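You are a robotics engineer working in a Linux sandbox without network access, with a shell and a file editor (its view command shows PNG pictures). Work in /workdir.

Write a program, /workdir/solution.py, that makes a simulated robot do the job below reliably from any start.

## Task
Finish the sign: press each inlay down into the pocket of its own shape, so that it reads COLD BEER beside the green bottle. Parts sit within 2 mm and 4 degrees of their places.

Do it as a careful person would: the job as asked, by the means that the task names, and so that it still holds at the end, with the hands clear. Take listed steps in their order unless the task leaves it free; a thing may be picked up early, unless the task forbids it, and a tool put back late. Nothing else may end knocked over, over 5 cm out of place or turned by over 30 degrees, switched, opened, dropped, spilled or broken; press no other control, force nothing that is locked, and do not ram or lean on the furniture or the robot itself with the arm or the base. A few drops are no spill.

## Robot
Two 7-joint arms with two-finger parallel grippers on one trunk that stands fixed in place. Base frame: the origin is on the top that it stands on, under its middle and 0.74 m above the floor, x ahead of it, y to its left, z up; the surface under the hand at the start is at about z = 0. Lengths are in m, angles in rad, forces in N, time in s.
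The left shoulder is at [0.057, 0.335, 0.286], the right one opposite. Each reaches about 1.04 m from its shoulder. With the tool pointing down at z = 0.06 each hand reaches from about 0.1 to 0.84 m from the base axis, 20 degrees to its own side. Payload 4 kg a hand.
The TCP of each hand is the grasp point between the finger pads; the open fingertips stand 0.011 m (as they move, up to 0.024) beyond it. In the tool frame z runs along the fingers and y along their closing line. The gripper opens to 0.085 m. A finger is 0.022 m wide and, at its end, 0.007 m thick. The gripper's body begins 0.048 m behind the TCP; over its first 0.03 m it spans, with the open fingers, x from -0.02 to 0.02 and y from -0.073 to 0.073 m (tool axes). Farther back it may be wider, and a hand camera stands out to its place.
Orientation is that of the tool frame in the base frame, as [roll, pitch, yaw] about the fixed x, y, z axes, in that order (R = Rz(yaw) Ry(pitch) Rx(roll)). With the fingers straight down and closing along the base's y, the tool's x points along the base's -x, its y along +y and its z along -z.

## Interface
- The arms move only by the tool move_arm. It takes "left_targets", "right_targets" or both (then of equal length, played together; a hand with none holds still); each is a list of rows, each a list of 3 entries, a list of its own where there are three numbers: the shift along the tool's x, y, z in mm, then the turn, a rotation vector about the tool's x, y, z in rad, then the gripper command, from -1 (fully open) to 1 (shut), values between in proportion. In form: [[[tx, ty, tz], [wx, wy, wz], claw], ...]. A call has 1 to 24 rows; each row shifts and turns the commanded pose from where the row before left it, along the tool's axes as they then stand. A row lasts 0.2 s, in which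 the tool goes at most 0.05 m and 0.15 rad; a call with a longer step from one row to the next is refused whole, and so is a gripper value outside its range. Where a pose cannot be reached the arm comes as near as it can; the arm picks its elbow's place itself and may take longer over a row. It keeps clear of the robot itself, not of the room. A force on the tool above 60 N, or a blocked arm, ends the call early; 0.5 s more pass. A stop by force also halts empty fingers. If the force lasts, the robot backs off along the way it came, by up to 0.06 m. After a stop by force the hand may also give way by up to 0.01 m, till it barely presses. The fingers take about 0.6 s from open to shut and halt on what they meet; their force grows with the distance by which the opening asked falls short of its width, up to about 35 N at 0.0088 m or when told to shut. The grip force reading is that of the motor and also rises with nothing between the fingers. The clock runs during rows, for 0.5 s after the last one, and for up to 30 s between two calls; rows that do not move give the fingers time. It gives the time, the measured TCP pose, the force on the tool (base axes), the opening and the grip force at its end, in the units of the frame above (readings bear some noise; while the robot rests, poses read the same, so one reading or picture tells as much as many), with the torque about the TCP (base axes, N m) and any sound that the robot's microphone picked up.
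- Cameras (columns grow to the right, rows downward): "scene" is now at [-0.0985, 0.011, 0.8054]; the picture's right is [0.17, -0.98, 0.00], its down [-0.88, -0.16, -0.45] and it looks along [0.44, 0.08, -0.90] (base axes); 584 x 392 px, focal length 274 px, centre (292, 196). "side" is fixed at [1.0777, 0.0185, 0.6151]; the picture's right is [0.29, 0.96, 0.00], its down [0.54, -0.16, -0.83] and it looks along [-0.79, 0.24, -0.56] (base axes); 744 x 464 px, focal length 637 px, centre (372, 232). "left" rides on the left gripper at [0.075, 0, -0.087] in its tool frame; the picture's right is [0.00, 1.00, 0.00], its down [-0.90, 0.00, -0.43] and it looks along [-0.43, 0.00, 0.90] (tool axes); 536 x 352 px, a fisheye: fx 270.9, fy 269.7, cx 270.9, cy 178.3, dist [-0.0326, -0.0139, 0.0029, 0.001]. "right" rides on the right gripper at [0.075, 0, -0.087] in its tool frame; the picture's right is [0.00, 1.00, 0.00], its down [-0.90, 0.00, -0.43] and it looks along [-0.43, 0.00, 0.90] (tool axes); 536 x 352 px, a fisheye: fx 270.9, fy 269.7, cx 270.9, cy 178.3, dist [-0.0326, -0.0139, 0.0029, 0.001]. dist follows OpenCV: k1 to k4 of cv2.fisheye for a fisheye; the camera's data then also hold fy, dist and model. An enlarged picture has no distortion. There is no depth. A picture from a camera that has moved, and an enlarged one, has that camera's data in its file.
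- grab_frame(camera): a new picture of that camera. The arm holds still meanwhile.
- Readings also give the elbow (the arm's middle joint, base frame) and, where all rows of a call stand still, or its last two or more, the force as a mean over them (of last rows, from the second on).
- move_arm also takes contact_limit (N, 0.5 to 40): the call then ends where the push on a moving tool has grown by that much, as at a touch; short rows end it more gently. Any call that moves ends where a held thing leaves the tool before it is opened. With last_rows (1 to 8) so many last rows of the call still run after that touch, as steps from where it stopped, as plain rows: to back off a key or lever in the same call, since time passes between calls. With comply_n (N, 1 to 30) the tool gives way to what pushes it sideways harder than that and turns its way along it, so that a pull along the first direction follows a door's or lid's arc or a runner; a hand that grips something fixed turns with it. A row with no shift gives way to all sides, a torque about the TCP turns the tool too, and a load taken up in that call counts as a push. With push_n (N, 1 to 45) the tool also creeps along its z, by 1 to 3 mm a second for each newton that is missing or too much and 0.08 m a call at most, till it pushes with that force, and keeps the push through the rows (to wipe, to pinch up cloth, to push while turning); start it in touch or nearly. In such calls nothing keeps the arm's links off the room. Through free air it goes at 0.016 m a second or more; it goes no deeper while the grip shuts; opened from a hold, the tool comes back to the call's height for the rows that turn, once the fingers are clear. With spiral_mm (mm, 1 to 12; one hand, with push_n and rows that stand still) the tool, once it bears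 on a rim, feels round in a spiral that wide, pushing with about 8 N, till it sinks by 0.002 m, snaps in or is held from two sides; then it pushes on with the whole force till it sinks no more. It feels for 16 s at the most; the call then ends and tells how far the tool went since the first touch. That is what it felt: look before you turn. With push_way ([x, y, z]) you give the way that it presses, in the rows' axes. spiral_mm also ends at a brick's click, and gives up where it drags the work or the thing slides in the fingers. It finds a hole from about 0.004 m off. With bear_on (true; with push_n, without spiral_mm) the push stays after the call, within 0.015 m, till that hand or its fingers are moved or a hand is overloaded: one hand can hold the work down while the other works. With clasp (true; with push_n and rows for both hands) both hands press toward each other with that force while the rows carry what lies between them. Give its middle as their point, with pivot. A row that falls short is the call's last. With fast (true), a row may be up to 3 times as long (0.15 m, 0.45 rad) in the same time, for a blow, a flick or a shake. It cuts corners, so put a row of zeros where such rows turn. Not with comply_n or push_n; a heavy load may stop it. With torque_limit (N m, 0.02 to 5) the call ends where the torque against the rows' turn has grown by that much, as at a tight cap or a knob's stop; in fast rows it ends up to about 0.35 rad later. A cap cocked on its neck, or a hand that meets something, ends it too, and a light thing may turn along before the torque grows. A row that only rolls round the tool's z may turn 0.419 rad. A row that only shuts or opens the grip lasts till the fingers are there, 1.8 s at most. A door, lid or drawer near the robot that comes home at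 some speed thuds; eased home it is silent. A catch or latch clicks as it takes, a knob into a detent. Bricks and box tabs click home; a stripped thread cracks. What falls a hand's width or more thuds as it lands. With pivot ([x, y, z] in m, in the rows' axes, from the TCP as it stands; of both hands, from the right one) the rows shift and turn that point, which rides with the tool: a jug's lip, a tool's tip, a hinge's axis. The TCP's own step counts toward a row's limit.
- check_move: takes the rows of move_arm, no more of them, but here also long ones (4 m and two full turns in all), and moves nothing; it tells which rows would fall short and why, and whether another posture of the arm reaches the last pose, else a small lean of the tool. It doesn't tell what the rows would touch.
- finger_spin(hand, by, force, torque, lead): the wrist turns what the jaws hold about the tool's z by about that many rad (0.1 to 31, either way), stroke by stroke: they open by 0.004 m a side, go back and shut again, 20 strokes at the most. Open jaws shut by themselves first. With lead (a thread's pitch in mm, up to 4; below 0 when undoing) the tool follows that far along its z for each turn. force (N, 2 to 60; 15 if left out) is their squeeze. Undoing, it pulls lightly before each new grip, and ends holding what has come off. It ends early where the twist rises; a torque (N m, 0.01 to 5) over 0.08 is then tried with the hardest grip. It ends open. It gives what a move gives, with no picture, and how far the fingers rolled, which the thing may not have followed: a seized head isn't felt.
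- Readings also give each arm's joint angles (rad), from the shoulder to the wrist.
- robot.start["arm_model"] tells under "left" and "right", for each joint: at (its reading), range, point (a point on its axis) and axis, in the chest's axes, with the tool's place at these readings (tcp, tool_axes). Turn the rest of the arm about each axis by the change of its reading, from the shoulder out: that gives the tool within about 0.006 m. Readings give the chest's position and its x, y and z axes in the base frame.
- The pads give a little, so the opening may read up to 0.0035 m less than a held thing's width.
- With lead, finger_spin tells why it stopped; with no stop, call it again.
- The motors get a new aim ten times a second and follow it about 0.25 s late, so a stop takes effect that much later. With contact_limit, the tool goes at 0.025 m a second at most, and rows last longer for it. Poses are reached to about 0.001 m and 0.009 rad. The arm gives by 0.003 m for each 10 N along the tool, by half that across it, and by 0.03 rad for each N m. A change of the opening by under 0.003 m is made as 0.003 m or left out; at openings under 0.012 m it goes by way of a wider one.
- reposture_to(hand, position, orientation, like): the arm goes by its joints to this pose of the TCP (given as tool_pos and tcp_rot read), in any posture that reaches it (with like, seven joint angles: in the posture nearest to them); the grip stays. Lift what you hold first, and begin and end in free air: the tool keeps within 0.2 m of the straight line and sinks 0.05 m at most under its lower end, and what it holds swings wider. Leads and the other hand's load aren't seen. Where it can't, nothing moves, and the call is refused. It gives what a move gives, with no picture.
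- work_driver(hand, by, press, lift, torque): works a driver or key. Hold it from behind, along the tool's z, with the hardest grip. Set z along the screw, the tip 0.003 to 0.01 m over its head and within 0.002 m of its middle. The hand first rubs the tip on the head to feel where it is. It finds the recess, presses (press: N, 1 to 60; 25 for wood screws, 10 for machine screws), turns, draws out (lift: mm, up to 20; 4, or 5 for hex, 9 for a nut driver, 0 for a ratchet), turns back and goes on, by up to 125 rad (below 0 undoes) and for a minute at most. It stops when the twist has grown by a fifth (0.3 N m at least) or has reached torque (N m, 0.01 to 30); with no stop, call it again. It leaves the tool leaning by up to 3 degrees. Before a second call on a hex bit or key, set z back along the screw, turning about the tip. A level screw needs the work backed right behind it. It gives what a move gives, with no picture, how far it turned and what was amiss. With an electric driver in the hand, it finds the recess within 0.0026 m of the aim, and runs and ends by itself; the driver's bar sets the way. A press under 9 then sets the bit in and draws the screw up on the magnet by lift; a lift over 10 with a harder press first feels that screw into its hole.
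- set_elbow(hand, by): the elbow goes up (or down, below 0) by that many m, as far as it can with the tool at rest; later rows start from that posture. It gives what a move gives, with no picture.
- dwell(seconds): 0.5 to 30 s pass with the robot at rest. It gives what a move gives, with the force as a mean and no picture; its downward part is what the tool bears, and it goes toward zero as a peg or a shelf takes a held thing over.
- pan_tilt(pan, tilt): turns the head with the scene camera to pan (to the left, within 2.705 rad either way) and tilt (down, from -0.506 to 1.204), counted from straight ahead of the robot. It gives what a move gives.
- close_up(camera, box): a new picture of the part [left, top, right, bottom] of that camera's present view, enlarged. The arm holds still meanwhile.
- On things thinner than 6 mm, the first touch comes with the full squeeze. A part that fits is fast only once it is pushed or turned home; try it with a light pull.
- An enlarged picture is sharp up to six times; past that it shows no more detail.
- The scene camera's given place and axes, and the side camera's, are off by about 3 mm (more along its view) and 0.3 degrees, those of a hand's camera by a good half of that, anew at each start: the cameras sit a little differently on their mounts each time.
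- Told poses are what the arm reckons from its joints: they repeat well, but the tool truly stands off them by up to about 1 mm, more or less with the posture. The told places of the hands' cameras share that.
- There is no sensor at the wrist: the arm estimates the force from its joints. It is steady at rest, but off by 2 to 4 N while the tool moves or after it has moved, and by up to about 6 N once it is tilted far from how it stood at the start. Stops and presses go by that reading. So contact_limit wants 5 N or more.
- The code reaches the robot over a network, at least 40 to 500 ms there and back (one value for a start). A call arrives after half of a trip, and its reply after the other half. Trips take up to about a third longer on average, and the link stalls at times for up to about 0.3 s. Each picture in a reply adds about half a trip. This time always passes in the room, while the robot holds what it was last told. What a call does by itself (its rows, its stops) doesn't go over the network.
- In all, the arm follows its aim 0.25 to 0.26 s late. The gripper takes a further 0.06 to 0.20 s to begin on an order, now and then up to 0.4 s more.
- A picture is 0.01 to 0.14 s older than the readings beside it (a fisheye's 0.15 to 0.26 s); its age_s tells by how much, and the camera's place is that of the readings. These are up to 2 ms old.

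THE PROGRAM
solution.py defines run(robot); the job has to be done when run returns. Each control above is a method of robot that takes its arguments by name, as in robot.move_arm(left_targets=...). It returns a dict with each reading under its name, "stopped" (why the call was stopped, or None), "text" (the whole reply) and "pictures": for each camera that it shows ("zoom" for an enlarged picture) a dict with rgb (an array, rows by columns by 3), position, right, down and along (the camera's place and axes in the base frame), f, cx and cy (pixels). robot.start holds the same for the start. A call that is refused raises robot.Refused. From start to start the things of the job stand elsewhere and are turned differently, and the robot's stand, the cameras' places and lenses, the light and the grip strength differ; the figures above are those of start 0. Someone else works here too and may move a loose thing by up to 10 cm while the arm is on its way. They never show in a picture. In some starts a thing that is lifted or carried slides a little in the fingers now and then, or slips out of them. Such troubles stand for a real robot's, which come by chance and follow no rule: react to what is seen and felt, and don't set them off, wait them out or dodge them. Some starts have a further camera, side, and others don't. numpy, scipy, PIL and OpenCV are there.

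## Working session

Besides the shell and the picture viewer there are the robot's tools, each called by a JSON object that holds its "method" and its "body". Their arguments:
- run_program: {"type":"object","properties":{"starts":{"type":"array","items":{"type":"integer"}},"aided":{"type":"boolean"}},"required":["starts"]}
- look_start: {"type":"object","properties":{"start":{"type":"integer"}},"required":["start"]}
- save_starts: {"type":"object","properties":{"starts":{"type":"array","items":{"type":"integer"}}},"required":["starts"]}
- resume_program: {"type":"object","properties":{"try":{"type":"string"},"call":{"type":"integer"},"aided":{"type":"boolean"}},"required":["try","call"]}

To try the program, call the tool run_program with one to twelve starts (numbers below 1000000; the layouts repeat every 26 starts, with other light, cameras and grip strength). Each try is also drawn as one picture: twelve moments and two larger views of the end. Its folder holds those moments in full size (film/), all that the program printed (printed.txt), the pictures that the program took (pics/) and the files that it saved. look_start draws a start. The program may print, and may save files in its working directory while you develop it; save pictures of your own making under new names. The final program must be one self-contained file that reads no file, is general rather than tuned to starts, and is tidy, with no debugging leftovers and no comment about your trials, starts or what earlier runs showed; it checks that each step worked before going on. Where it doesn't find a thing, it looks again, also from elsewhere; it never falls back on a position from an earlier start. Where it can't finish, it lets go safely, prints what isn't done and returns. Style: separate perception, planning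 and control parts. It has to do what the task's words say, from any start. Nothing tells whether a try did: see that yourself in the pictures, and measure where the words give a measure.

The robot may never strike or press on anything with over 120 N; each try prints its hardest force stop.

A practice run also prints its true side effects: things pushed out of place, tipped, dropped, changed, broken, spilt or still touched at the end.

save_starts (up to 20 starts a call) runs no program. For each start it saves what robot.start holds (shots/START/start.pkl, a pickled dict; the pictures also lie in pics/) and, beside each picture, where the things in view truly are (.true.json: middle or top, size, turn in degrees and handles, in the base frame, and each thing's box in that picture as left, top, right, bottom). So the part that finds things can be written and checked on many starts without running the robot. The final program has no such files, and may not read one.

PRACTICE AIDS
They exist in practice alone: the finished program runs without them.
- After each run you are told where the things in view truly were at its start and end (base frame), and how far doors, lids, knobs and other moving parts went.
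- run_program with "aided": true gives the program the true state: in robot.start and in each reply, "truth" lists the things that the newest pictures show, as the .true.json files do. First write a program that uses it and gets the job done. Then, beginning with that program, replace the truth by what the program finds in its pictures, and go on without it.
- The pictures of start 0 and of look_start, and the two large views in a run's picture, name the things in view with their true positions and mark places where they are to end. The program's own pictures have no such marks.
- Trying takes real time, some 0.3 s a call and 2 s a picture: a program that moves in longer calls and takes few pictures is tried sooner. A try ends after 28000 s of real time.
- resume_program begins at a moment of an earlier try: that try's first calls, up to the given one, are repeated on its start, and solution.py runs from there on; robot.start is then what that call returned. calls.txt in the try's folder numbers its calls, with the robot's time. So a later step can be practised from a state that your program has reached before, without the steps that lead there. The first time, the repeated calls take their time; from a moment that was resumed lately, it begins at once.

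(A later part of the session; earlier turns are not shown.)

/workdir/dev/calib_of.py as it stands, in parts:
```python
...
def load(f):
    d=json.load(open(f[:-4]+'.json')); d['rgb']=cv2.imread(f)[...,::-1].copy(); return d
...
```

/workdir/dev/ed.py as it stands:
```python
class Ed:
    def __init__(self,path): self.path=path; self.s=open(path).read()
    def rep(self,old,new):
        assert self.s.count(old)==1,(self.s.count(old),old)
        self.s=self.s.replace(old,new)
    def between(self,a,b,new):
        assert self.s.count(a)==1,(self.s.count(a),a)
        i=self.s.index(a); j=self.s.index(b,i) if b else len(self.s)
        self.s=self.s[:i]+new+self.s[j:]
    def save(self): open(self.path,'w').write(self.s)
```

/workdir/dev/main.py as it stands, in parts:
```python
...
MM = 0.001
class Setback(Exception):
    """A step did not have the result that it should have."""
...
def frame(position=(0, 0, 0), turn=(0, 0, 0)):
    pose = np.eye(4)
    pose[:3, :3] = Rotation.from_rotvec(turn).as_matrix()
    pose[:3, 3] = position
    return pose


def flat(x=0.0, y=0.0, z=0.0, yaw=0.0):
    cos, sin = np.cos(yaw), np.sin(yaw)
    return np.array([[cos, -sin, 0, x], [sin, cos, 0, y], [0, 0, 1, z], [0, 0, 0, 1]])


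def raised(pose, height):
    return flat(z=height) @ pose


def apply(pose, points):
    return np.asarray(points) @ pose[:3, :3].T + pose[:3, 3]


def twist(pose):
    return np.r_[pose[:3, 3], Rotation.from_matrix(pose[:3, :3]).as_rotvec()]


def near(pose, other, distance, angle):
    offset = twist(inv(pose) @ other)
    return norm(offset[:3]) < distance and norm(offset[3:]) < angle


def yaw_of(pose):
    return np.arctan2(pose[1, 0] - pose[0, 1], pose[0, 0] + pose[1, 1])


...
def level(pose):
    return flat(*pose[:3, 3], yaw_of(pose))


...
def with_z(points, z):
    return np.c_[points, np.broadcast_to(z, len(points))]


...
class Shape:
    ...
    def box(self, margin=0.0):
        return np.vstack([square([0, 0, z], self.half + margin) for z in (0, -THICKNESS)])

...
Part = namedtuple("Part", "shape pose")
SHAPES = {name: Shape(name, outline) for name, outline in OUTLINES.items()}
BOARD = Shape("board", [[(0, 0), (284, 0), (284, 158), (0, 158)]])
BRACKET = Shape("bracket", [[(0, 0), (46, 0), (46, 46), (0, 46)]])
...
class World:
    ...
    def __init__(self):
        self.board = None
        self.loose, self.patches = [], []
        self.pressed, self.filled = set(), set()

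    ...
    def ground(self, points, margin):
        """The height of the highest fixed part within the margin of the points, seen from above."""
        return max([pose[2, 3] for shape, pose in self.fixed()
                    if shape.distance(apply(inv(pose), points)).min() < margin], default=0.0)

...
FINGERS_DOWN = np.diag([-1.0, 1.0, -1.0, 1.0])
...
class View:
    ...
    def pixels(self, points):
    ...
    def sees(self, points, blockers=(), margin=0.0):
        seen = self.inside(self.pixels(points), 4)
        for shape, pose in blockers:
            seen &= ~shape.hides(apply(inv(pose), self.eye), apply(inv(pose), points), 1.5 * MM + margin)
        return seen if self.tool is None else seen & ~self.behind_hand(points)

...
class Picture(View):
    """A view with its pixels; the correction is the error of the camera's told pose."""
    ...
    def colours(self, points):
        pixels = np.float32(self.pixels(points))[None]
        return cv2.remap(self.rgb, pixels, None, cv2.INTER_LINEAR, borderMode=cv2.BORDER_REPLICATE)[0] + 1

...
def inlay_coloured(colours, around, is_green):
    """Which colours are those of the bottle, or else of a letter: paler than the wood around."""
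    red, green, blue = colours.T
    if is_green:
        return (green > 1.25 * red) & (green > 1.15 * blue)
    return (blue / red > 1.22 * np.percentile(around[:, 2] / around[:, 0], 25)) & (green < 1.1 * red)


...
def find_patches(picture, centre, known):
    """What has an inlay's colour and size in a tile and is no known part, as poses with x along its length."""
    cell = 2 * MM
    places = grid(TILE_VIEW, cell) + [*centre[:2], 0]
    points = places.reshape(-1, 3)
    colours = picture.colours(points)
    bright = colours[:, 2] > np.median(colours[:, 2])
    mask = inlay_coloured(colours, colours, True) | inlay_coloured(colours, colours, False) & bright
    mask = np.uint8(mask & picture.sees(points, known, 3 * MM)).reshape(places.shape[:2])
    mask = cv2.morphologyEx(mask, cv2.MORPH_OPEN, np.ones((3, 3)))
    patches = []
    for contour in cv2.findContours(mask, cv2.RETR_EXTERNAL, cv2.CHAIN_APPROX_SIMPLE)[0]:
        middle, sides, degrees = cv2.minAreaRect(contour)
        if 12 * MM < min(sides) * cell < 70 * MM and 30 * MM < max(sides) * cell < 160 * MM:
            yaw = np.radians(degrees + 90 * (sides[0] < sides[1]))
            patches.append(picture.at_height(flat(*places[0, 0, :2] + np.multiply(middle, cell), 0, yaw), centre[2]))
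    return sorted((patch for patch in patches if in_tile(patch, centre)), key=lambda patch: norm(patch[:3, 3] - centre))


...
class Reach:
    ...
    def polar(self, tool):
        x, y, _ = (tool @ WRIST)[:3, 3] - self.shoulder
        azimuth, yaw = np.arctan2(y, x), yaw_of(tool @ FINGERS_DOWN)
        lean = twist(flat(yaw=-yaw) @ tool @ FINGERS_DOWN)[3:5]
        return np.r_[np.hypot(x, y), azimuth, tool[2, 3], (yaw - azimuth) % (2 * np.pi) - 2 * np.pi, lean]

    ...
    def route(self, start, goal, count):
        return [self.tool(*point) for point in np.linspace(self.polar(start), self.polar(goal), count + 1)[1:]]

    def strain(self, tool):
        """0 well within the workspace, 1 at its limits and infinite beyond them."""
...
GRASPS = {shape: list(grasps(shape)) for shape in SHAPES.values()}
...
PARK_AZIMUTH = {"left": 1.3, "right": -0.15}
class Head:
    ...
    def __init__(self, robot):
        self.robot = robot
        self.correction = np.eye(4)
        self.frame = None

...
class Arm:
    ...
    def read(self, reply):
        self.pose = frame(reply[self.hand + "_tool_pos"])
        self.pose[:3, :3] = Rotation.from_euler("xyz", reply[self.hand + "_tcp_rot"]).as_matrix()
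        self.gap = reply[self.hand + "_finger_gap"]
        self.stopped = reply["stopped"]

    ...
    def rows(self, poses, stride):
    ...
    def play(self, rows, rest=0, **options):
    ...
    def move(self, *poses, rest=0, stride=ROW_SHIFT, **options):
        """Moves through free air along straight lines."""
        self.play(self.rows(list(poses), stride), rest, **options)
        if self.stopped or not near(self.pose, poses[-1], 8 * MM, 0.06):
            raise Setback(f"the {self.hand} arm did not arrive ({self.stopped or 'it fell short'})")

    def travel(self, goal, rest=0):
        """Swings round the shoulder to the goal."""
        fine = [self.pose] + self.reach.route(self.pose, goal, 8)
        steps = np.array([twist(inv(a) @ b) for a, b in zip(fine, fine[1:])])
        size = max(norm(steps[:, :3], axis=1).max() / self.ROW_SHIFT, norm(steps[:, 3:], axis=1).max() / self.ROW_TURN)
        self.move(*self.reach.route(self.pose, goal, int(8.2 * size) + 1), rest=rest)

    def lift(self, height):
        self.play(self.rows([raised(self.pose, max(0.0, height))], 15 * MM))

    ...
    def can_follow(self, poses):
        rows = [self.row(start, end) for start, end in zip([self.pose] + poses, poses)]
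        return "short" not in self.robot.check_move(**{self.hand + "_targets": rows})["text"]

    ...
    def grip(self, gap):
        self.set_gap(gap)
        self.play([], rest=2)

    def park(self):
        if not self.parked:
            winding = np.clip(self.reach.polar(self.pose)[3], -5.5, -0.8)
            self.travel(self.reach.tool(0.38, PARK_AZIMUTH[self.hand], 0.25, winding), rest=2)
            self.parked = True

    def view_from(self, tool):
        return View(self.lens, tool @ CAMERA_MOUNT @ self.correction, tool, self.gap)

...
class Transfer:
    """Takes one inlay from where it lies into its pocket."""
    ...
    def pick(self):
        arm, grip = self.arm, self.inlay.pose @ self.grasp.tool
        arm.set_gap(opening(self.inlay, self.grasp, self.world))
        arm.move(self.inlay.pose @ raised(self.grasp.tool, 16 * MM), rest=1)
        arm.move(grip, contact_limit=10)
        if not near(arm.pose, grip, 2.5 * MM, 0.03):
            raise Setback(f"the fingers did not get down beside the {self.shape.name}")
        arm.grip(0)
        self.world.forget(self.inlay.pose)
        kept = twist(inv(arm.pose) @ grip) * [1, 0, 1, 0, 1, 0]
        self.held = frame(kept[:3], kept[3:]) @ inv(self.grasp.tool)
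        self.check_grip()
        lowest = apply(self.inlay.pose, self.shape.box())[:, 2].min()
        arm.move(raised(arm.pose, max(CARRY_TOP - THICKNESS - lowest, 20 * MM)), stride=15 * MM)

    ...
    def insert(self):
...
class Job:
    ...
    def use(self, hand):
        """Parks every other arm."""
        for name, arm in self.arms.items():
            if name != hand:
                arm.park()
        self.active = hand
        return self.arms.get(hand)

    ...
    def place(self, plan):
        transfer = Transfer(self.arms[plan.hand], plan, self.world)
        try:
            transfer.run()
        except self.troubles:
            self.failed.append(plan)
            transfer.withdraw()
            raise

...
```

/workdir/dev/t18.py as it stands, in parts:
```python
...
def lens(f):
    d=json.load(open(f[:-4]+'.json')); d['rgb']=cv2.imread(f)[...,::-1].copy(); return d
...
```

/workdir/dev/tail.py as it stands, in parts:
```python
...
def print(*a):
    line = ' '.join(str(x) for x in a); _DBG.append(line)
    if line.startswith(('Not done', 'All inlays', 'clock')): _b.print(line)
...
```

```bash
cd /workdir && cat > dev/exp6.py <<'E'

_rng = None; _stood = set(); _pickd = None
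_rank = rank_plans
def _chosen(world):
    global _rng, _pickd
    if _rng is None:
        _rng = np.random.default_rng(int(sum(abs(p[0, 3]) for _, p in world.loose) * 50))
        _pickd = {8} | set(_rng.choice([0, 1, 3, 4, 5, 6], 2, replace=False).tolist())
    return _pickd - _stood
def rank_plans(world, reaches, active, failed):
    todo = _chosen(world)
    plans = _rank(world, reaches, active, failed)
    def ok(p):
        if p.pocket not in todo or p.pocket == 8: return True
        lean = twist(inv(level(p.grasp.tool @ FINGERS_DOWN) @ FINGERS_DOWN) @ p.grasp.tool)[4]
        return lean < -0.4
    plans = [p for p in plans if ok(p)] or plans
    return sorted(plans, key=lambda p: p.pocket in todo)
_sight = Transfer.sight_pocket
def _stand(self):
    arm, w = self.arm, self.world
    if self.index in _chosen(w):
        _stood.add(self.index)
        for _ in range(300):
            k = _rng.integers(len(BOARD.points))
            p = apply(w.board, with_z(BOARD.points + BOARD.normals * _rng.choice([_rng.uniform(0.012, 0.07), _rng.uniform(-0.06, -0.01)]), 0))[k, :2]
            if any(norm(p - q[:2, 3]) < 0.08 for _, q in w.loose) or p[1] > 0.33: continue
            g = w.ground(np.array([[*p, 0]]), 0.03)
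            turn = (_rng.choice([-1.3, 1.3]), 0, 0) if self.index == 8 else (0, 1.45, 0)
            up = flat(yaw=_rng.uniform(0, 6.28)) @ arm.pose @ self.held
            up[:3, 3] = [*p, 0.13]
            up = up @ inv(self.held)
            tool = up @ frame(turn=turn)
            tool = flat(*(np.r_[p, 0.13] - (tool @ self.held @ flat(z=-0.009))[:3, 3])) @ tool
            low = raised(tool, g + 0.004 - apply(tool @ self.held, self.shape.box())[:, 2].min())
            if self.index == 8: low = raised(low, max(0, 0.092 - low[2, 3]))
            if arm.reach.strain(up) < 0.5 and arm.can_follow(arm.reach.route(arm.pose, up, 12) + [tool, low]): break
        else: return _sight(self)
        arm.travel(up); arm.move(tool); arm.play(arm.rows([low], 0.01), contact_limit=8)
        print('STAND', self.shape.name, (p / MM).round(), 'ground', g)
        arm.grip(self.grasp.width + 12 * MM); self.held = None
        arm.move(arm.pose @ flat(z=-0.04), raised(arm.pose @ flat(z=-0.04), 0.08), up); arm.grip(0)
        raise Setback('stood on purpose')
    _sight(self)
Transfer.sight_pocket = _stand
MOST_ROUNDS = 16
E
cat dev/main.py dev/tail.py dev/exp6.py > solution.py; python3 -c "import solution"
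```

```text
(no output)
```

{"method": "run_program", "body": {"starts": [1,2,3,4], "aided": true}}

```text
start 1: the program ran to its end; ended at 1176 s after 518 calls; force stops 0; side effects: none; picture: runs/033_start1/film.png
truly, at the start (base frame, m): letter-c inlay middle [0.455, 0.226, 0.009], turned 136.0 degrees; letter-o inlay middle [0.131, -0.109, 0.009], turned 78.0 degrees; letter-l inlay middle [0.388, 0.31, 0.009], turned 97.0 degrees; letter-d inlay middle [0.412, -0.048, 0.009], turned -128.0 degrees; letter-b inlay middle [0.271, 0.353, 0.009], turned -30.0 degrees; letter-e inlay middle [0.487, -0.019, 0.009], turned 161.0 degrees; letter-e inlay middle [0.433, 0.131, 0.009], turned -161.0 degrees; letter-r inlay middle [0.393, -0.199, 0.009], turned 12.0 degrees; bottle-shaped inlay middle [0.117, 0.216, 0.009], turned 52.0 degrees; sign board middle [0.285, 0.13, 0.009], turned 90.0 degrees
truly, at the end (base frame, m): letter-c inlay middle [0.249, 0.026, 0.021], turned 90.0 degrees; letter-o inlay middle [0.327, 0.132, 0.049], turned 45.0 degrees; letter-l inlay middle [0.249, 0.131, 0.021], turned 90.0 degrees; letter-d inlay middle [0.249, 0.183, 0.021], turned 90.0 degrees; letter-b inlay middle [0.322, 0.026, 0.021], turned 90.0 degrees; letter-e inlay middle [0.322, 0.078, 0.021], turned 90.0 degrees; letter-e inlay middle [0.322, 0.131, 0.021], turned 90.0 degrees; letter-r inlay middle [0.322, 0.182, 0.021], turned 90.0 degrees; bottle-shaped inlay middle [0.286, 0.237, 0.021], turned 90.0 degrees; handle hoop middle [0.185, -0.448, 0.041], turned 0.0 degrees
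Not done: O, E
clock 1176.0 cpu 306

start 2: the program ran to its end; ended at 1390 s after 594 calls; force stops 0; side effects: none; picture: runs/033_start2/film.png
truly, at the start (base frame, m): letter-c inlay middle [0.443, 0.191, 0.009], turned -107.0 degrees; letter-o inlay middle [0.262, -0.132, 0.009], turned 15.0 degrees; letter-l inlay middle [0.466, 0.3, 0.009], turned -110.0 degrees; letter-d inlay middle [0.427, 0.033, 0.009], turned -167.0 degrees; letter-b inlay middle [0.337, 0.327, 0.009], turned 160.0 degrees; letter-e inlay middle [0.504, 0.056, 0.009], turned 11.0 degrees; letter-e inlay middle [0.424, 0.116, 0.009], turned 117.0 degrees; letter-r inlay middle [0.425, -0.06, 0.009], turned -59.0 degrees; bottle-shaped inlay middle [0.156, 0.283, 0.009], turned 164.0 degrees; sign board middle [0.285, 0.13, 0.009], turned 90.0 degrees
truly, at the end (base frame, m): letter-c inlay middle [0.25, 0.026, 0.021], turned 90.0 degrees; letter-o inlay middle [0.25, 0.078, 0.021], turned -90.0 degrees; letter-l inlay middle [0.25, 0.13, 0.021], turned 90.0 degrees; letter-d inlay middle [0.25, 0.182, 0.021], turned 90.0 degrees; letter-b inlay middle [0.321, 0.026, 0.021], turned 90.0 degrees; letter-e inlay middle [0.322, 0.13, 0.021], turned 90.0 degrees; letter-e inlay middle [0.322, 0.077, 0.021], turned 90.0 degrees; letter-r inlay middle [0.322, 0.182, 0.021], turned 90.0 degrees; bottle-shaped inlay middle [0.189, 0.165, 0.009], turned 0.0 degrees; sign board middle [0.285, 0.13, 0.009], turned 90.0 degrees; handle hoop middle [0.185, -0.448, 0.041], turned 0.0 degrees
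Not done: bottle
clock 1389.8 cpu 431

start 3: the program ran to its end; ended at 295 s after 171 calls; force stops 0; side effects: none; picture: runs/033_start3/film.png
truly, at the start (base frame, m): letter-c inlay middle [0.5, 0.126, 0.009], turned -158.0 degrees; letter-o inlay middle [0.149, 0.011, 0.009], turned -99.0 degrees; letter-l inlay middle [0.426, 0.295, 0.009], turned 15.0 degrees; letter-d inlay middle [0.464, -0.138, 0.009], turned -6.0 degrees; letter-b inlay middle [0.355, 0.324, 0.009], turned -120.0 degrees; letter-e inlay middle [0.44, -0.03, 0.009], turned -55.0 degrees; letter-e inlay middle [0.422, 0.111, 0.009], turned -156.0 degrees; letter-r inlay middle [0.357, -0.149, 0.009], turned -161.0 degrees; bottle-shaped inlay middle [0.06, 0.212, 0.009], turned -122.0 degrees; sign board middle [0.285, 0.13, 0.009], turned 90.0 degrees
truly, at the end (base frame, m): letter-c inlay middle [0.25, 0.025, 0.021], turned 91.0 degrees; letter-o inlay middle [0.249, 0.077, 0.021], turned -90.0 degrees; letter-l inlay middle [0.249, 0.129, 0.021], turned 90.0 degrees; letter-d inlay middle [0.249, 0.182, 0.021], turned 90.0 degrees; letter-b inlay middle [0.321, 0.025, 0.021], turned 90.0 degrees; letter-e inlay middle [0.44, -0.03, 0.009], turned -55.0 degrees; letter-e inlay middle [0.422, 0.111, 0.009], turned -156.0 degrees; letter-r inlay middle [0.321, 0.181, 0.021], turned 90.0 degrees; bottle-shaped inlay middle [0.399, 0.235, 0.013], turned 19.0 degrees; handle hoop middle [0.185, -0.448, 0.041], turned 0.0 degrees
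Not done: E, E, bottle
clock 294.6 cpu 35

start 4: the program ran to its end; ended at 1282 s after 542 calls; force stops 0; side effects: none; picture: runs/033_start4/film.png
truly, at the start (base frame, m): letter-c inlay middle [0.515, 0.211, 0.009], turned -28.0 degrees; letter-o inlay middle [0.153, -0.047, 0.009], turned -78.0 degrees; letter-l inlay middle [0.473, 0.335, 0.009], turned 153.0 degrees; letter-d inlay middle [0.384, -0.172, 0.009], turned -41.0 degrees; letter-b inlay middle [0.377, 0.346, 0.009], turned 91.0 degrees; letter-e inlay middle [0.421, 0.038, 0.009], turned 109.0 degrees; letter-e inlay middle [0.407, 0.16, 0.009], turned 13.0 degrees; letter-r inlay middle [0.338, -0.072, 0.009], turned 29.0 degrees; bottle-shaped inlay middle [0.249, 0.343, 0.009], turned -43.0 degrees; sign board middle [0.285, 0.13, 0.009], turned 90.0 degrees
truly, at the end (base frame, m): letter-c inlay middle [0.25, 0.026, 0.021], turned 91.0 degrees; letter-o inlay middle [0.25, 0.077, 0.021], turned -90.0 degrees; letter-l inlay middle [0.249, 0.129, 0.021], turned 90.0 degrees; letter-d inlay middle [0.25, 0.182, 0.021], turned 90.0 degrees; letter-b inlay middle [0.322, 0.026, 0.021], turned 91.0 degrees; letter-e inlay middle [0.322, 0.13, 0.021], turned 90.0 degrees; letter-e inlay middle [0.322, 0.077, 0.021], turned 90.0 degrees; letter-r inlay middle [0.322, 0.182, 0.021], turned 90.0 degrees; bottle-shaped inlay middle [0.286, 0.236, 0.021], turned 90.0 degrees; handle hoop middle [0.185, -0.448, 0.041], turned 0.0 degrees
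All inlays are in their pockets.
clock 1282.2 cpu 464
```

```bash
cd /workdir; cat > dev/sum2.sh <<'E'
#!/bin/bash
for d in runs/$1_start*; do echo "== $d"; awk '/STAND/{f=1} f' $d/debug.txt | grep -E "^STAND|^TIP|^PLAN|^the|patches|^Not|^All|^[a-z]" | grep -v "stood on" | sed 's/cost.*at/at/; s/3.141592653589793/pi/; s/room.*//' | cut -c1-130; done
E
chmod +x dev/sum2.sh; dev/sum2.sh 033
```

```text
== runs/033_start1
STAND bottle [289. -61.] ground 0.0
PLAN t=338 right ('bottle', 0, pi) at [266. -59.  19.] tilt 0.00 
the right arm did not arrive (stopped in row 7 (right hand): the held thing left the tool; the commanded pose is now the measured 
PLAN t=382 left ('bottle', 2, 0) at [286. 236.  33.] tilt 0.31 
PLAN t=397 right ('bottle', 2, 0) at [285. 236.  34.] tilt 0.24 
PLAN t=434 right ('O', 0, pi) at [ 134. -108.   17.] tilt 0.00 
STAND O [334. 134.] ground 0.030000000000000002
   patches #67 [(321, 132, 180)]
PLAN t=536 right ('B', 0, pi) at [270. 354.  18.] tilt 0.01 
STAND B [401.  94.] ground 0.0
   patches #80 [(322, 132, 180)]
   patches #84 [(321, 134, 180)]
PLAN t=655 right ('B', 0, 0) at [402. 124.  20.] tilt 0.04 
   patches #101 [(322, 133, 180)]
   patches #105 [(322, 134, 180)]
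   patches #117 [(321, 134, 180)]
   patches #129 [(518, 58, 90)]
   patches #139 [(150, 440, 180), (151, 505, 90)]
   patches #141 [(442, 458, 90), (430, 504, 169)]
   patches #147 [(58, 380, 180), (143, 515, 90)]
   patches #153 [(448, -252, 90)]
   patches #155 [(229, -334, 90), (159, -368, 42)]
   patches #157 [(387, -395, 90), (440, -366, 90)]
   patches #161 [(480, -402, 90)]
   patches #162 [(321, 132, 180)]
TIP left [321. 132.] False
   patches #163 [(321, 131, 180)]
TIP left [321. 131.] False
   patches #164 [(322, 132, 180)]
   patches #166 [(142, 473, 90), (94, 472, 180), (92, 376, 180)]
TIP right [142. 473.] False
   patches #167 [(99, 501, 90), (70, 491, 90), (70, 582, 90)]
TIP right [ 99. 501.] False
   patches #171 [(86, 504, 90), (60, 495, 90), (60, 590, 90)]
TIP right [ 86. 504.] False
   patches #172 [(452, -327, 180), (518, -300, 90)]
TIP right [ 452. -327.] False
   patches #173 [(173, -371, 90)]
TIP left [ 173. -371.] False
   patches #174 [(106, -336, 90), (234, -338, 90)]
TIP left [ 106. -336.] False
   patches #176 [(472, -443, 90)]
TIP right [ 472. -443.] False
   patches #177 [(476, -475, 96)]
TIP right [ 476. -475.] False
Not done: O, E
clock 1176.0 cpu 306
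== runs/033_start2
STAND E [296. -58.] ground 0.0
   patches #49 [(233, 201, 88)]
   patches #51 [(278, 213, 157)]
   patches #53 [(291, -58, 53)]
   patches #55 [(290, -61, 53)]
PLAN t=400 right ('bottle', 2, 0) at [156. 282.  18.] tilt 0.02 
the right arm did not arrive (it fell short)
   patches #64 [(234, 201, 87)]
   patches #66 [(278, 213, 157)]
   patches #68 [(291, -58, 53)]
   patches #70 [(290, -61, 53)]
PLAN t=494 right ('O', 0, pi) at [ 262. -133.   18.] tilt 0.00 
STAND O [317.  67.] ground 0.030000000000000002
   patches #77 [(297, 66, 66)]
   patches #79 [(233, 201, 87)]
   patches #81 [(278, 213, 157)]
   patches #83 [(291, -58, 53)]
   patches #85 [(290, -61, 54)]
PLAN t=590 right ('bottle', 2, 0) at [157. 281.  19.] tilt 0.01 
STAND bottle [169. 195.] ground 0.0
the right arm did not arrive (stopped in row 5 (right hand): the arm was blocked; the commanded pose is now the measured one)
   patches #94 [(297, 66, 66)]
   patches #96 [(233, 199, 80)]
   patches #98 [(278, 214, 160)]
   patches #100 [(291, -58, 53)]
   patches #102 [(290, -61, 53)]
PLAN t=694 right ('bottle', 0, 0) at [179. 167.  31.] tilt 0.65 
the bottle is not where it was seen
   patches #110 [(297, 66, 66)]
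   patches #112 [(235, 202, 90)]
   patches #114 [(278, 213, 156)]
   patches #116 [(291, -58, 53)]
   patches #118 [(289, -61, 54)]
PLAN t=783 right ('bottle', 0, pi) at [179. 167.  31.] tilt 0.65 
the bottle is not where it was seen
   patches #126 [(297, 66, 66)]
   patches #128 [(235, 202, 90)]
   patches #130 [(278, 213, 157)]
   patches #132 [(291, -58, 53)]
   patches #134 [(290, -61, 53)]
PLAN t=868 right ('bottle', 1, pi) at [179. 167.  31.] tilt 0.65 
   patches #135 [(183, 165, 79)]
the right arm did not arrive (it fell short)
   patches #146 [(237, 222, 120)]
   patches #148 [(278, 213, 157)]
   patches #150 [(291, -58, 53)]
   patches #152 [(290, -61, 53)]
PLAN t=994 right ('O', 0, 0) at [337.  44.  48.] tilt 0.06 
PLAN t=1030 right ('bottle', 2, pi) at [190. 163.  18.] tilt 0.03 
the fingers did not get down beside the bottle
   patches #169 [(236, 220, 180)]
   patches #171 [(278, 213, 157)]
   patches #173 [(291, -58, 54)]
   patches #175 [(290, -61, 54)]
PLAN t=1120 right ('bottle', 2, pi) at [190. 163.  17.] tilt 0.03 
   patches #176 [(194, 158, 90)]
TIP right [194. 158.] False
   patches #177 [(197, 168, 90)]
   patches #178 [(199, 188, 90), (226, 133, 88)]
TIP right [199. 188.] False
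   patches #179 [(292, -60, 53), (367, -136, 180)]
TIP right [292. -60.] True
PLAN t=1245 left ('E', 1, 0) at [275. -42.  21.] tilt 0.01 
PLAN t=1288 right ('bottle', 2, 0) at [189. 163.  17.] tilt 0.03 
the fingers did not get down beside the bottle
PLAN t=1329 right ('bottle', 2, pi) at [189. 163.  17.] tilt 0.02 
the fingers did not get down beside the bottle
PLAN t=1366 right ('bottle', 2, 0) at [189. 164.  17.] tilt 0.03 
   patches #201 [(193, 157, 90)]
the right arm did not arrive (it fell short)
the left arm did not arrive (it fell short)
the left arm did not arrive (it fell short)
the left arm did not arrive (it fell short)
the left arm did not arrive (it fell short)
the left arm did not arrive (it fell short)
the right arm did not arrive (it fell short)
Not done: bottle
clock 1389.8 cpu 431
== runs/033_start3
STAND bottle [349. 221.] ground 0.030000000000000002
the right arm did not arrive (it fell short)
the right arm did not arrive (it fell short)
the right arm did not arrive (it fell short)
the right arm did not arrive (it fell short)
the right arm did not arrive (it fell short)
the right arm did not arrive (it fell short)
the right arm did not arrive (it fell short)
the right arm did not arrive (it fell short)
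the right arm did not arrive (it fell short)
the right arm did not arrive (it fell short)
the right arm did not arrive (it fell short)
the right arm did not arrive (it fell short)
the right arm did not arrive (it fell short)
the right arm did not arrive (it fell short)
the right arm did not arrive (it fell short)
the right arm did not arrive (it fell short)
Not done: E, E, bottle
clock 294.6 cpu 35
== runs/033_start4
STAND bottle [219. 203.] ground 0.018000000000000002
the right arm did not arrive (it fell short)
PLAN t=284 right ('bottle', 0, 0) at [ 83. 227.  18.] tilt 0.00 
PLAN t=328 right ('E', 0, 0) at [420.  38.  18.] tilt 0.00 
STAND E [232. 195.] ground 0.018000000000000002
   patches #56 [(233, 199, 34)]
PLAN t=428 right ('D', 0, pi) at [ 383. -172.   18.] tilt 0.00 
STAND D [259.  -1.] ground 0.030000000000000002
   patches #71 [(233, 199, 32)]
   patches #79 [(265, -30, 90)]
   patches #83 [(233, 199, 34)]
   patches #91 [(265, -30, 90)]
   patches #107 [(152, 442, 180), (152, 506, 90)]
   patches #109 [(430, 506, 180)]
   patches #115 [(58, 380, 180), (140, 515, 90)]
   patches #117 [(541, 502, 158)]
   patches #130 [(229, 195, 34)]
TIP right [229. 195.] True
   patches #143 [(264, -30, 90)]
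PLAN t=855 right ('E', 0, pi) at [257. 169.  37.] tilt 0.01 
   patches #162 [(264, -30, 90)]
   patches #174 [(265, -30, 90)]
   patches #190 [(154, 442, 180), (152, 506, 90)]
   patches #192 [(444, 457, 90), (444, 512, 15)]
   patches #198 [(57, 380, 180), (140, 514, 90)]
   patches #200 [(543, 504, 127)]
   patches #213 [(262, -30, 90)]
TIP right [262. -30.] True
PLAN t=1241 right ('D', 1, pi) at [310. -41.  19.] tilt 0.01 
All inlays are in their pockets.
clock 1282.2 cpu 464
```

```bash
cd /workdir && cat > dev/showp.py <<'E'
import sys,pickle,cv2,numpy as np
sys.path.insert(0,'dev')
from main import *
ims=[]
for a in sys.argv[1:]:
    if '_' in a: L=pickle.load(open(f'runs/{a}/log.pkl','rb')); continue
    i=int(a); tag,lens,tool,gap,corr,extra=L[i]
    p=Picture(lens,corr,tool,gap)
    im=lens['rgb'][...,::-1].copy()
    if tag=='patch':
        for q in find_patches(p,extra[0],[Part(SHAPES.get(n,BRACKET),t) for n,t in extra[1]]):
            a=p.pixels(apply(q,[[-.02,0,0],[.02,0,0]])).astype(int); cv2.line(im,tuple(a[0]),tuple(a[1]),(0,0,255),3)
    h=300; im=cv2.resize(im,(int(im.shape[1]*h/im.shape[0]),h)); cv2.putText(im,str(i),(5,20),0,0.7,(0,255,255),2); ims.append(im)
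rows=[np.hstack(ims[i:i+4]) for i in range(0,len(ims),4)]
w=max(r.shape[1] for r in rows)
cv2.imwrite('m1.png',np.vstack([np.pad(r,((0,0),(0,w-r.shape[1]),(0,0))) for r in rows]))
E
python3 dev/showp.py 033_start1 162 129 139 141 155 161 173 174 033_start2 49 51 179 176
```

```text
(no output)
```

View /workdir/m1.png

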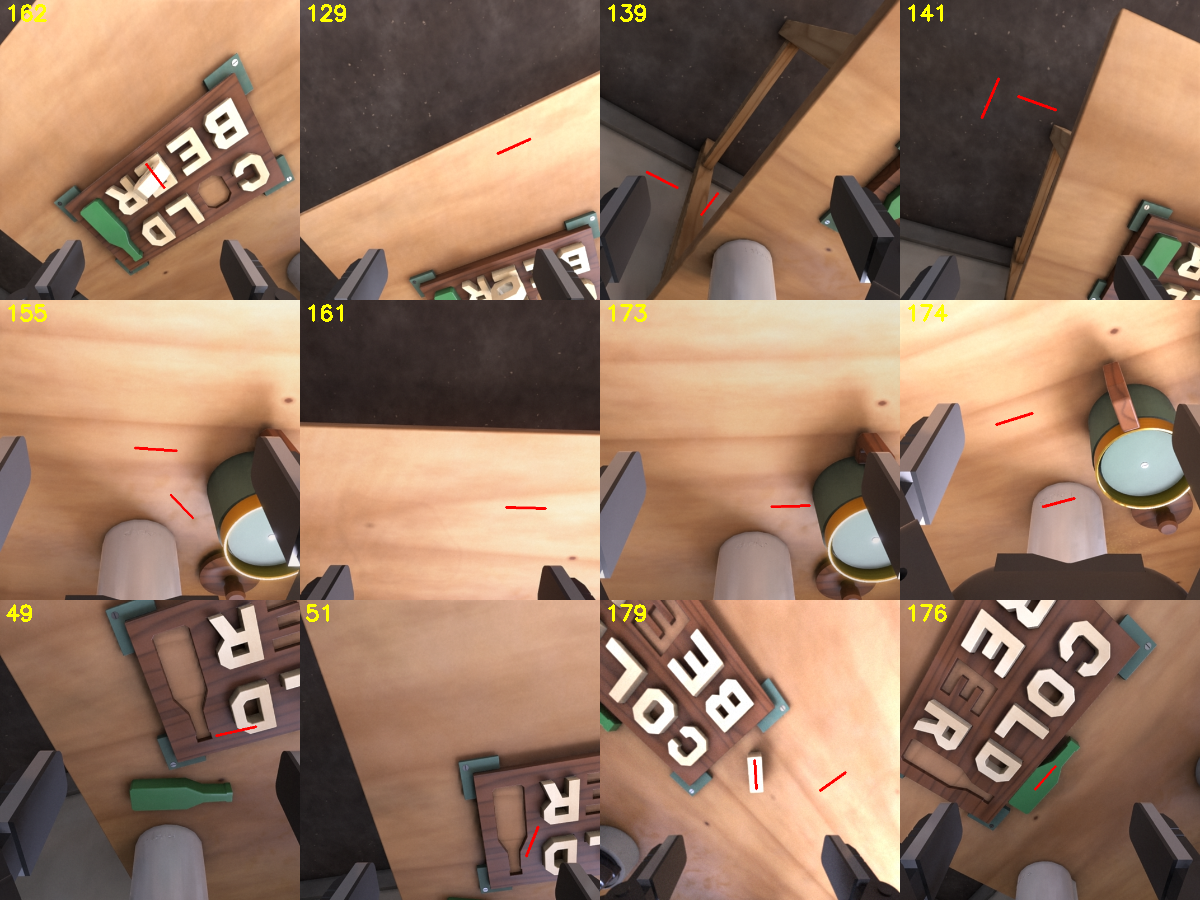

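```bash
cd /workdir && tail -32 runs/033_start2/debug.txt | cut -c1-330; echo; grep -A8 STAND runs/033_start3/debug.txt | cut -c1-330; echo; grep -B6 "did not get down" runs/033_start2/debug.txt | cut -c1-300 | head -24
```

```text
   !! 1336.1 ['stops so far: 1']
   !! 1337.7 ['stops so far: 1']
   !! 1339.5 ['stops so far: 1']
the fingers did not get down beside the bottle
   !! 1344.3 ['stops so far: 1']
   found #198 [('E', 328, 78, 19, 89, 0.01), ('E', 328, 130, 19, 89, 0.01), ('B', 328, 26, 19, 91, 0.01), ('bottle', 189, 165, 19, -180, 0.0), ('D', 255, 184, 19, 89, 0.01), ('R', 328, 185, 19, 90, 0.0), ('O', 255, 79, 19, 90, 0.0), ('C', 255, 26, 19, 90, 0.0), ('L', 256, 131, 19, 89, 0.0)]
   !! 1354.8 ['stops so far: 1']
   !! 1355.8 ['stops so far: 1']
   INSPECT #199 [189. 165.  30.] [('bottle', 189, 164, 17, -180, 0.03), ('D', 250, 180, 30, 90, 0.0), ('O', 249, 76, 30, 90, 0.01), ('L', 250, 128, 30, 90, 0.01)]
   !! 1366.5 ['stops so far: 1']
PLAN t=1366 right ('bottle', 2, 0) cost 3.0 at [189. 164.  17.] tilt 0.03 room 3.5
   !! 1372.5 ['stops so far: 1']
   !! 1373.5 ['stops so far: 1']
   patches #201 [(193, 157, 90)]
   !! 1379.4 ['right hand out of reach, approached as far as the arm can: row 23 (row 23: the arm would meet the other arm; short by 0.01 m and 0.052 rad)', 'stops so far: 1']
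   !! 1380.3 ['right hand out of reach, approached as far as the arm can: row 1 (row 1: the arm would meet the other arm; short by 0.023 m and 0.14 rad)', 'stops so far: 1']
   !! 1381.3 ['stops so far: 1']
the right arm did not arrive (it fell short)
   !! 1382.2 ['left hand out of reach, approached as far as the arm can: row 1 (row 1: the arm would meet the other arm; short by 0.024 m and 0.087 rad)', 'stops so far: 1']
the left arm did not arrive (it fell short)
   !! 1383.2 ['left hand out of reach, approached as far as the arm can: row 1 (row 1: the arm would meet the other arm; short by 0.028 m and 0.105 rad)', 'stops so far: 1']
the left arm did not arrive (it fell short)
   !! 1384.2 ['left hand out of reach, approached as far as the arm can: row 1 (row 1: the arm would meet the other arm; short by 0.028 m and 0.105 rad)', 'stops so far: 1']
the left arm did not arrive (it fell short)
   !! 1385.1 ['left hand out of reach, approached as far as the arm can: row 1 (row 1: the arm would meet the other arm; short by 0.028 m and 0.105 rad)', 'stops so far: 1']
the left arm did not arrive (it fell short)
   !! 1386.1 ['left hand out of reach, approached as far as the arm can: row 1 (row 1: the arm would meet the other arm; short by 0.028 m and 0.105 rad)', 'stops so far: 1']
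the left arm did not arrive (it fell short)
   !! 1389.8 ['stops so far: 1']
the right arm did not arrive (it fell short)
Not done: bottle
clock 1389.8 cpu 431

STAND bottle [349. 221.] ground 0.030000000000000002
   !! 276.5 ['right hand out of reach, approached as far as the arm can: row 9 (row 9: joint 7 at its end (1 is at the shoulder); short by 0.006 m and 0.122 rad)']
the right arm did not arrive (it fell short)
   !! 279.0 ['right hand out of reach, approached as far as the arm can: row 2 (row 2: joint 7 at its end (1 is at the shoulder); short by 0.029 m and 0.052 rad)']
the right arm did not arrive (it fell short)
   !! 279.9 ['right hand out of reach, approached as far as the arm can: row 1 (row 1: joint 7 at its end (1 is at the shoulder); short by 0.028 m and 0.052 rad)']
the right arm did not arrive (it fell short)
   !! 280.7 ['right hand out of reach, approached as far as the arm can: row 1 (row 1: joint 7 at its end (1 is at the shoulder); short by 0.029 m and 0.052 rad)']
the right arm did not arrive (it fell short)

PLAN t=1030 right ('bottle', 2, 3.141592653589793) cost 3.0 at [190. 163.  18.] tilt 0.03 room 3.5
   !! 1032.5 ['stops so far: 1']
   fit bottle [-0.  -0.1 -0.3 -2.3 -0.5  0.5] sup 0.98 #160
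   !! 1034.5 ['stops so far: 1']
   !! 1035.9 ['stops so far: 1']
   !! 1037.7 ['stops so far: 1']
the fingers did not get down beside the bottle
--
PLAN t=1288 right ('bottle', 2, 0) cost 3.0 at [189. 163.  17.] tilt 0.03 room 3.5
   !! 1293.0 ['stops so far: 1']
   fit bottle [-0.  -0.   0.   0.3 -2.2 -0. ] sup 1.00 #192
   !! 1294.9 ['stops so far: 1']
   !! 1296.3 ['stops so far: 1']
   !! 1298.1 ['stops so far: 1']
the fingers did not get down beside the bottle
--
PLAN t=1329 right ('bottle', 2, 3.141592653589793) cost 3.0 at [189. 163.  17.] tilt 0.02 room 3.5
   !! 1334.2 ['stops so far: 1']
   fit bottle [-0.  -0.   0.1  0.5 -3.8 -0. ] sup 0.98 #197
   !! 1336.1 ['stops so far: 1']
   !! 1337.7 ['stops so far: 1']
   !! 1339.5 ['stops so far: 1']
the fingers did not get down beside the bottle
```

```bash
cd /workdir && grep -n " 103[2-9]\.[0-9] s" runs/033_start2/calls.txt; grep -n " 27[6-9]\.[0-9] s" runs/033_start3/calls.txt; python3 - <<'E'
import sys,pickle,numpy as np
sys.path.insert(0,'dev')
from main import *
L=pickle.load(open('runs/033_start2/log.pkl','rb'))
name,guess,pose,spread=L[160][5]
np.set_printoptions(precision=4,suppress=True)
for g in GRASPS[SHAPES['bottle']]:
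    if g.key==('bottle',2,np.pi) and g.cost==3.0:
        t=pose@g.tool; print(t[:3,3],Rotation.from_matrix(t[:3,:3]).as_euler('xyz'))
print(pose)
E
cat > solution.py <<'E'
def run(robot):
    print("\n".join(l for l in robot.start["text"].split("\n") if not l.startswith("left")))
    robot.grab_frame(camera="right")
    robot.close_up(camera="right", box=[170, 120, 370, 280])
E
```

```text
453:453 1032.5 s move_arm
454:454 1032.8 s close_up
455:455 1034.5 s move_arm
456:456 1035.9 s move_arm
457:457 1037.7 s move_arm
154:154 276.5 s move_arm
155:155 277.3 s move_arm
156:156 279.0 s move_arm
157:157 279.9 s move_arm
[0.1896 0.1268 0.0323] [-3.1349  0.0033 -1.5694]
[[-1.      0.0014 -0.0067  0.1897]
 [-0.0013 -1.     -0.0033  0.1658]
 [-0.0067 -0.0033  1.      0.0169]
 [ 0.      0.      0.      1.    ]]
```

{"method": "resume_program", "body": {"try": "033_start2", "call": 456}}

```text
start 2: the program ran to its end; ended at 1037 s after 2 calls; force stops 0; side effects: sg board is still touched; picture: runs/034_start2/film.png
truly, at the start (base frame, m): letter-c inlay middle [0.443, 0.191, 0.009], turned -107.0 degrees; letter-o inlay middle [0.262, -0.132, 0.009], turned 15.0 degrees; letter-l inlay middle [0.466, 0.3, 0.009], turned -110.0 degrees; letter-d inlay middle [0.427, 0.033, 0.009], turned -167.0 degrees; letter-b inlay middle [0.337, 0.327, 0.009], turned 160.0 degrees; letter-e inlay middle [0.504, 0.056, 0.009], turned 11.0 degrees; letter-e inlay middle [0.424, 0.116, 0.009], turned 117.0 degrees; letter-r inlay middle [0.425, -0.06, 0.009], turned -59.0 degrees; bottle-shaped inlay middle [0.156, 0.283, 0.009], turned 164.0 degrees; sign board middle [0.285, 0.13, 0.009], turned 90.0 degrees
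truly, at the end (base frame, m): letter-c inlay middle [0.25, 0.026, 0.021], turned 90.0 degrees; letter-o inlay middle [0.25, 0.078, 0.021], turned -90.0 degrees; letter-l inlay middle [0.25, 0.13, 0.021], turned 90.0 degrees; letter-d inlay middle [0.25, 0.182, 0.021], turned 90.0 degrees; letter-b inlay middle [0.322, 0.026, 0.021], turned 90.0 degrees; letter-e inlay middle [0.293, -0.058, 0.019], turned 143.0 degrees; letter-e inlay middle [0.322, 0.077, 0.021], turned 90.0 degrees; letter-r inlay middle [0.322, 0.182, 0.021], turned 90.0 degrees; bottle-shaped inlay middle [0.189, 0.165, 0.009], turned 0.0 degrees; sign board middle [0.286, 0.13, 0.009], turned 90.0 degrees
clock: 1035.9
right_tool_pos: [0.1903, 0.1274, 0.0365]
right_tcp_rot: [-3.14, 0.005, -1.578]
right_contact_force: [-1.0, -1.4, 9.1]
right_moment: [-0.21, -0.28, 0.04]
right_finger_gap: 0.0161
right_grasp_force: 0.2
right_joint angles: [1.407, 0.744, 0.176, 1.756, -0.195, 0.654, -2.698]
right_elbow: [0.1121, -0.049, 0.595]
right joints allow a turn about the tool's z of: [0.873, -6.283]
chest position: [-0.0, -0.0001, 0.2858]
chest axes: [[1.0, 0.0, 0.0001], [0.0, 1.0, 0.0], [-0.0001, 0.0, 1.0]]
head pan, tilt: [0.148, 1.148]
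stops so far: 1
```

```bash
cd /workdir/dev && python3 - <<'E'
from ed import Ed
e=Ed('main.py')
e.between('    bright = colours[:, 2] >','    patches = []','''    mask = np.zeros(places.shape[:2], bool)
    for shape in (SHAPES["O"], SHAPES["bottle"]):
        contrast = cv2.morphologyEx((colours @ shape.tint).reshape(mask.shape), cv2.MORPH_TOPHAT, np.ones((21, 21)))
        mask |= (contrast > 35) & inlay_coloured(colours, colours, shape.green).reshape(mask.shape)
    mask &= picture.sees(points, known, 3 * MM).reshape(mask.shape)
    mask = cv2.morphologyEx(np.uint8(mask), cv2.MORPH_OPEN, np.ones((3, 3)))
''')
e.rep('''        transfer = Transfer(self.arms[plan.hand], plan, self.world)''','''        transfer = Transfer(self.use(plan.hand), plan, self.world)''')
e.rep('''        arm.move(grip, contact_limit=10)
        if not near(arm.pose, grip, 2.5 * MM, 0.03):''','''        arm.play(arm.rows([grip], arm.ROW_SHIFT), contact_limit=10)
        if not near(arm.pose, grip, 5 * MM, 0.03):''')
e.between('    def park(self):','    def view_from','''    def unwind(self):
        """Goes to its parking place by the joints, from a posture that leaves no straight way there."""
        self.lift(0.2 - self.pose[2, 3])
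        goal = self.reach.tool(0.38, PARK_AZIMUTH[self.hand], 0.25, -np.pi)
        orientation = Rotation.from_matrix(goal[:3, :3]).as_euler("xyz")
        self.read(self.robot.reposture_to(hand=self.hand, position=goal[:3, 3].tolist(),
                                          orientation=orientation.tolist(), like=self.start_posture))

    def park(self):
        if not self.parked:
            winding = np.clip(self.reach.polar(self.pose)[3], -5.5, -0.8)
            try:
                self.travel(self.reach.tool(0.38, PARK_AZIMUTH[self.hand], 0.25, winding), rest=2)
            except Setback:
                self.unwind()
            self.parked = True

''')
e.rep('''        self.correction = np.eye(4)
        self.claw = -1.0''','''        self.start_posture = robot.start[hand + "_joint angles"]
        self.correction = np.eye(4)
        self.claw = -1.0''')
e.save()
E
cd /workdir; cat > dev/t21.py <<'E'
import sys,pickle,glob,numpy as np
sys.path.insert(0,'dev')
from main import *
for d in sorted(glob.glob('runs/033_*'))+['runs/032_start40','runs/031_start40']:
    L=pickle.load(open(d+'/log.pkl','rb')); print(d)
    for i,(tag,lens,tool,gap,corr,extra) in enumerate(L):
        if tag=='patch':
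            f=find_patches(Picture(lens,corr,tool,gap),extra[0],[Part(SHAPES.get(n,BRACKET),t) for n,t in extra[1]])
            s=lambda F:[(*(p[:2,3]/MM).round().astype(int).tolist(),round(np.degrees(yaw_of(p)))) for p in F]
            if f or extra[2]: print('  ',i,s(extra[2]),'->',s(f))
E
python3 dev/t21.py | awk '/-> \[\]$/{n++; next} {print} END{print n" gone"}' | cut -c1-120 | awk '{k=$2$3$4; if(k!=p) print; p=k}' | head -70
```

```text
   67 [(321, 132, 180)] -> [(322, 132, 180)]
   80 [(322, 132, 180)] -> [(323, 132, 180)]
   84 [(321, 134, 180)] -> [(322, 134, 180)]
   101 [(322, 133, 180)] -> [(322, 133, 180)]
   105 [(322, 134, 180)] -> [(322, 133, 180)]
   117 [(321, 134, 180)] -> [(322, 133, 180)]
   162 [(321, 132, 180)] -> [(321, 132, 180)]
   163 [(321, 131, 180)] -> [(321, 131, 180)]
   164 [(322, 132, 180)] -> [(321, 132, 180)]
   167 [(99, 501, 90), (70, 491, 90), (70, 582, 90)] -> [(99, 483, 90)]
   170 [] -> [(97, 349, 102)]
runs/033_start2
   51 [(278, 213, 157)] -> [(279, 201, 73)]
   53 [(291, -58, 53)] -> [(291, -58, 53)]
   55 [(290, -61, 53)] -> [(290, -61, 53)]
   66 [(278, 213, 157)] -> [(279, 201, 73)]
   68 [(291, -58, 53)] -> [(290, -58, 53)]
   70 [(290, -61, 53)] -> [(290, -61, 53)]
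   77 [(297, 66, 66)] -> [(296, 63, 66)]
   81 [(278, 213, 157)] -> [(279, 201, 73)]
   83 [(291, -58, 53)] -> [(291, -58, 53)]
   85 [(290, -61, 54)] -> [(290, -61, 53)]
   94 [(297, 66, 66)] -> [(296, 63, 66)]
   96 [(233, 199, 80)] -> [(236, 199, 86)]
   98 [(278, 214, 160)] -> [(279, 201, 73)]
   100 [(291, -58, 53)] -> [(291, -57, 53)]
   102 [(290, -61, 53)] -> [(290, -61, 53)]
   110 [(297, 66, 66)] -> [(296, 64, 66)]
   112 [(235, 202, 90)] -> [(238, 199, 87)]
   114 [(278, 213, 156)] -> [(279, 201, 73)]
   116 [(291, -58, 53)] -> [(292, -58, 56)]
   118 [(289, -61, 54)] -> [(289, -61, 54)]
   126 [(297, 66, 66)] -> [(297, 64, 66)]
   128 [(235, 202, 90)] -> [(238, 199, 86)]
   130 [(278, 213, 157)] -> [(279, 201, 73)]
   132 [(291, -58, 53)] -> [(291, -57, 53)]
   134 [(290, -61, 53)] -> [(290, -61, 54)]
   135 [(183, 165, 79)] -> [(183, 166, 79)]
   148 [(278, 213, 157)] -> [(279, 201, 73)]
   150 [(291, -58, 53)] -> [(292, -58, 56)]
   152 [(290, -61, 53)] -> [(290, -61, 53)]
   171 [(278, 213, 157)] -> [(279, 201, 73)]
   173 [(291, -58, 54)] -> [(291, -58, 54)]
   175 [(290, -61, 54)] -> [(290, -60, 53)]
   176 [(194, 158, 90)] -> [(194, 158, 90)]
   177 [(197, 168, 90)] -> [(197, 168, 90)]
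   179 [(292, -60, 53), (367, -136, 180)] -> [(292, -59, 53)]
   201 [(193, 157, 90)] -> [(194, 157, 90)]
runs/033_start3
   56 [(233, 199, 34)] -> [(233, 199, 34)]
   71 [(233, 199, 32)] -> [(233, 199, 33)]
   79 [(265, -30, 90)] -> [(265, -30, 90)]
   83 [(233, 199, 34)] -> [(233, 199, 33)]
   91 [(265, -30, 90)] -> [(265, -30, 90)]
   115 [(58, 380, 180), (140, 515, 90)] -> [(95, 373, 100)]
   130 [(229, 195, 34)] -> [(229, 196, 34)]
   143 [(264, -30, 90)] -> [(265, -30, 90)]
   174 [(265, -30, 90)] -> [(265, -30, 90)]
   198 [(57, 380, 180), (140, 514, 90)] -> [(95, 373, 101)]
   213 [(262, -30, 90)] -> [(262, -30, 90)]
runs/032_start40
   29 [(275, 309, 63)] -> [(275, 309, 63)]
runs/031_start40
   37 [(274, 308, 63)] -> [(274, 308, 63)]
   57 [(277, 302, 69)] -> [(277, 302, 69)]
   69 [(282, 298, 75)] -> [(282, 298, 75)]
28 gone
```

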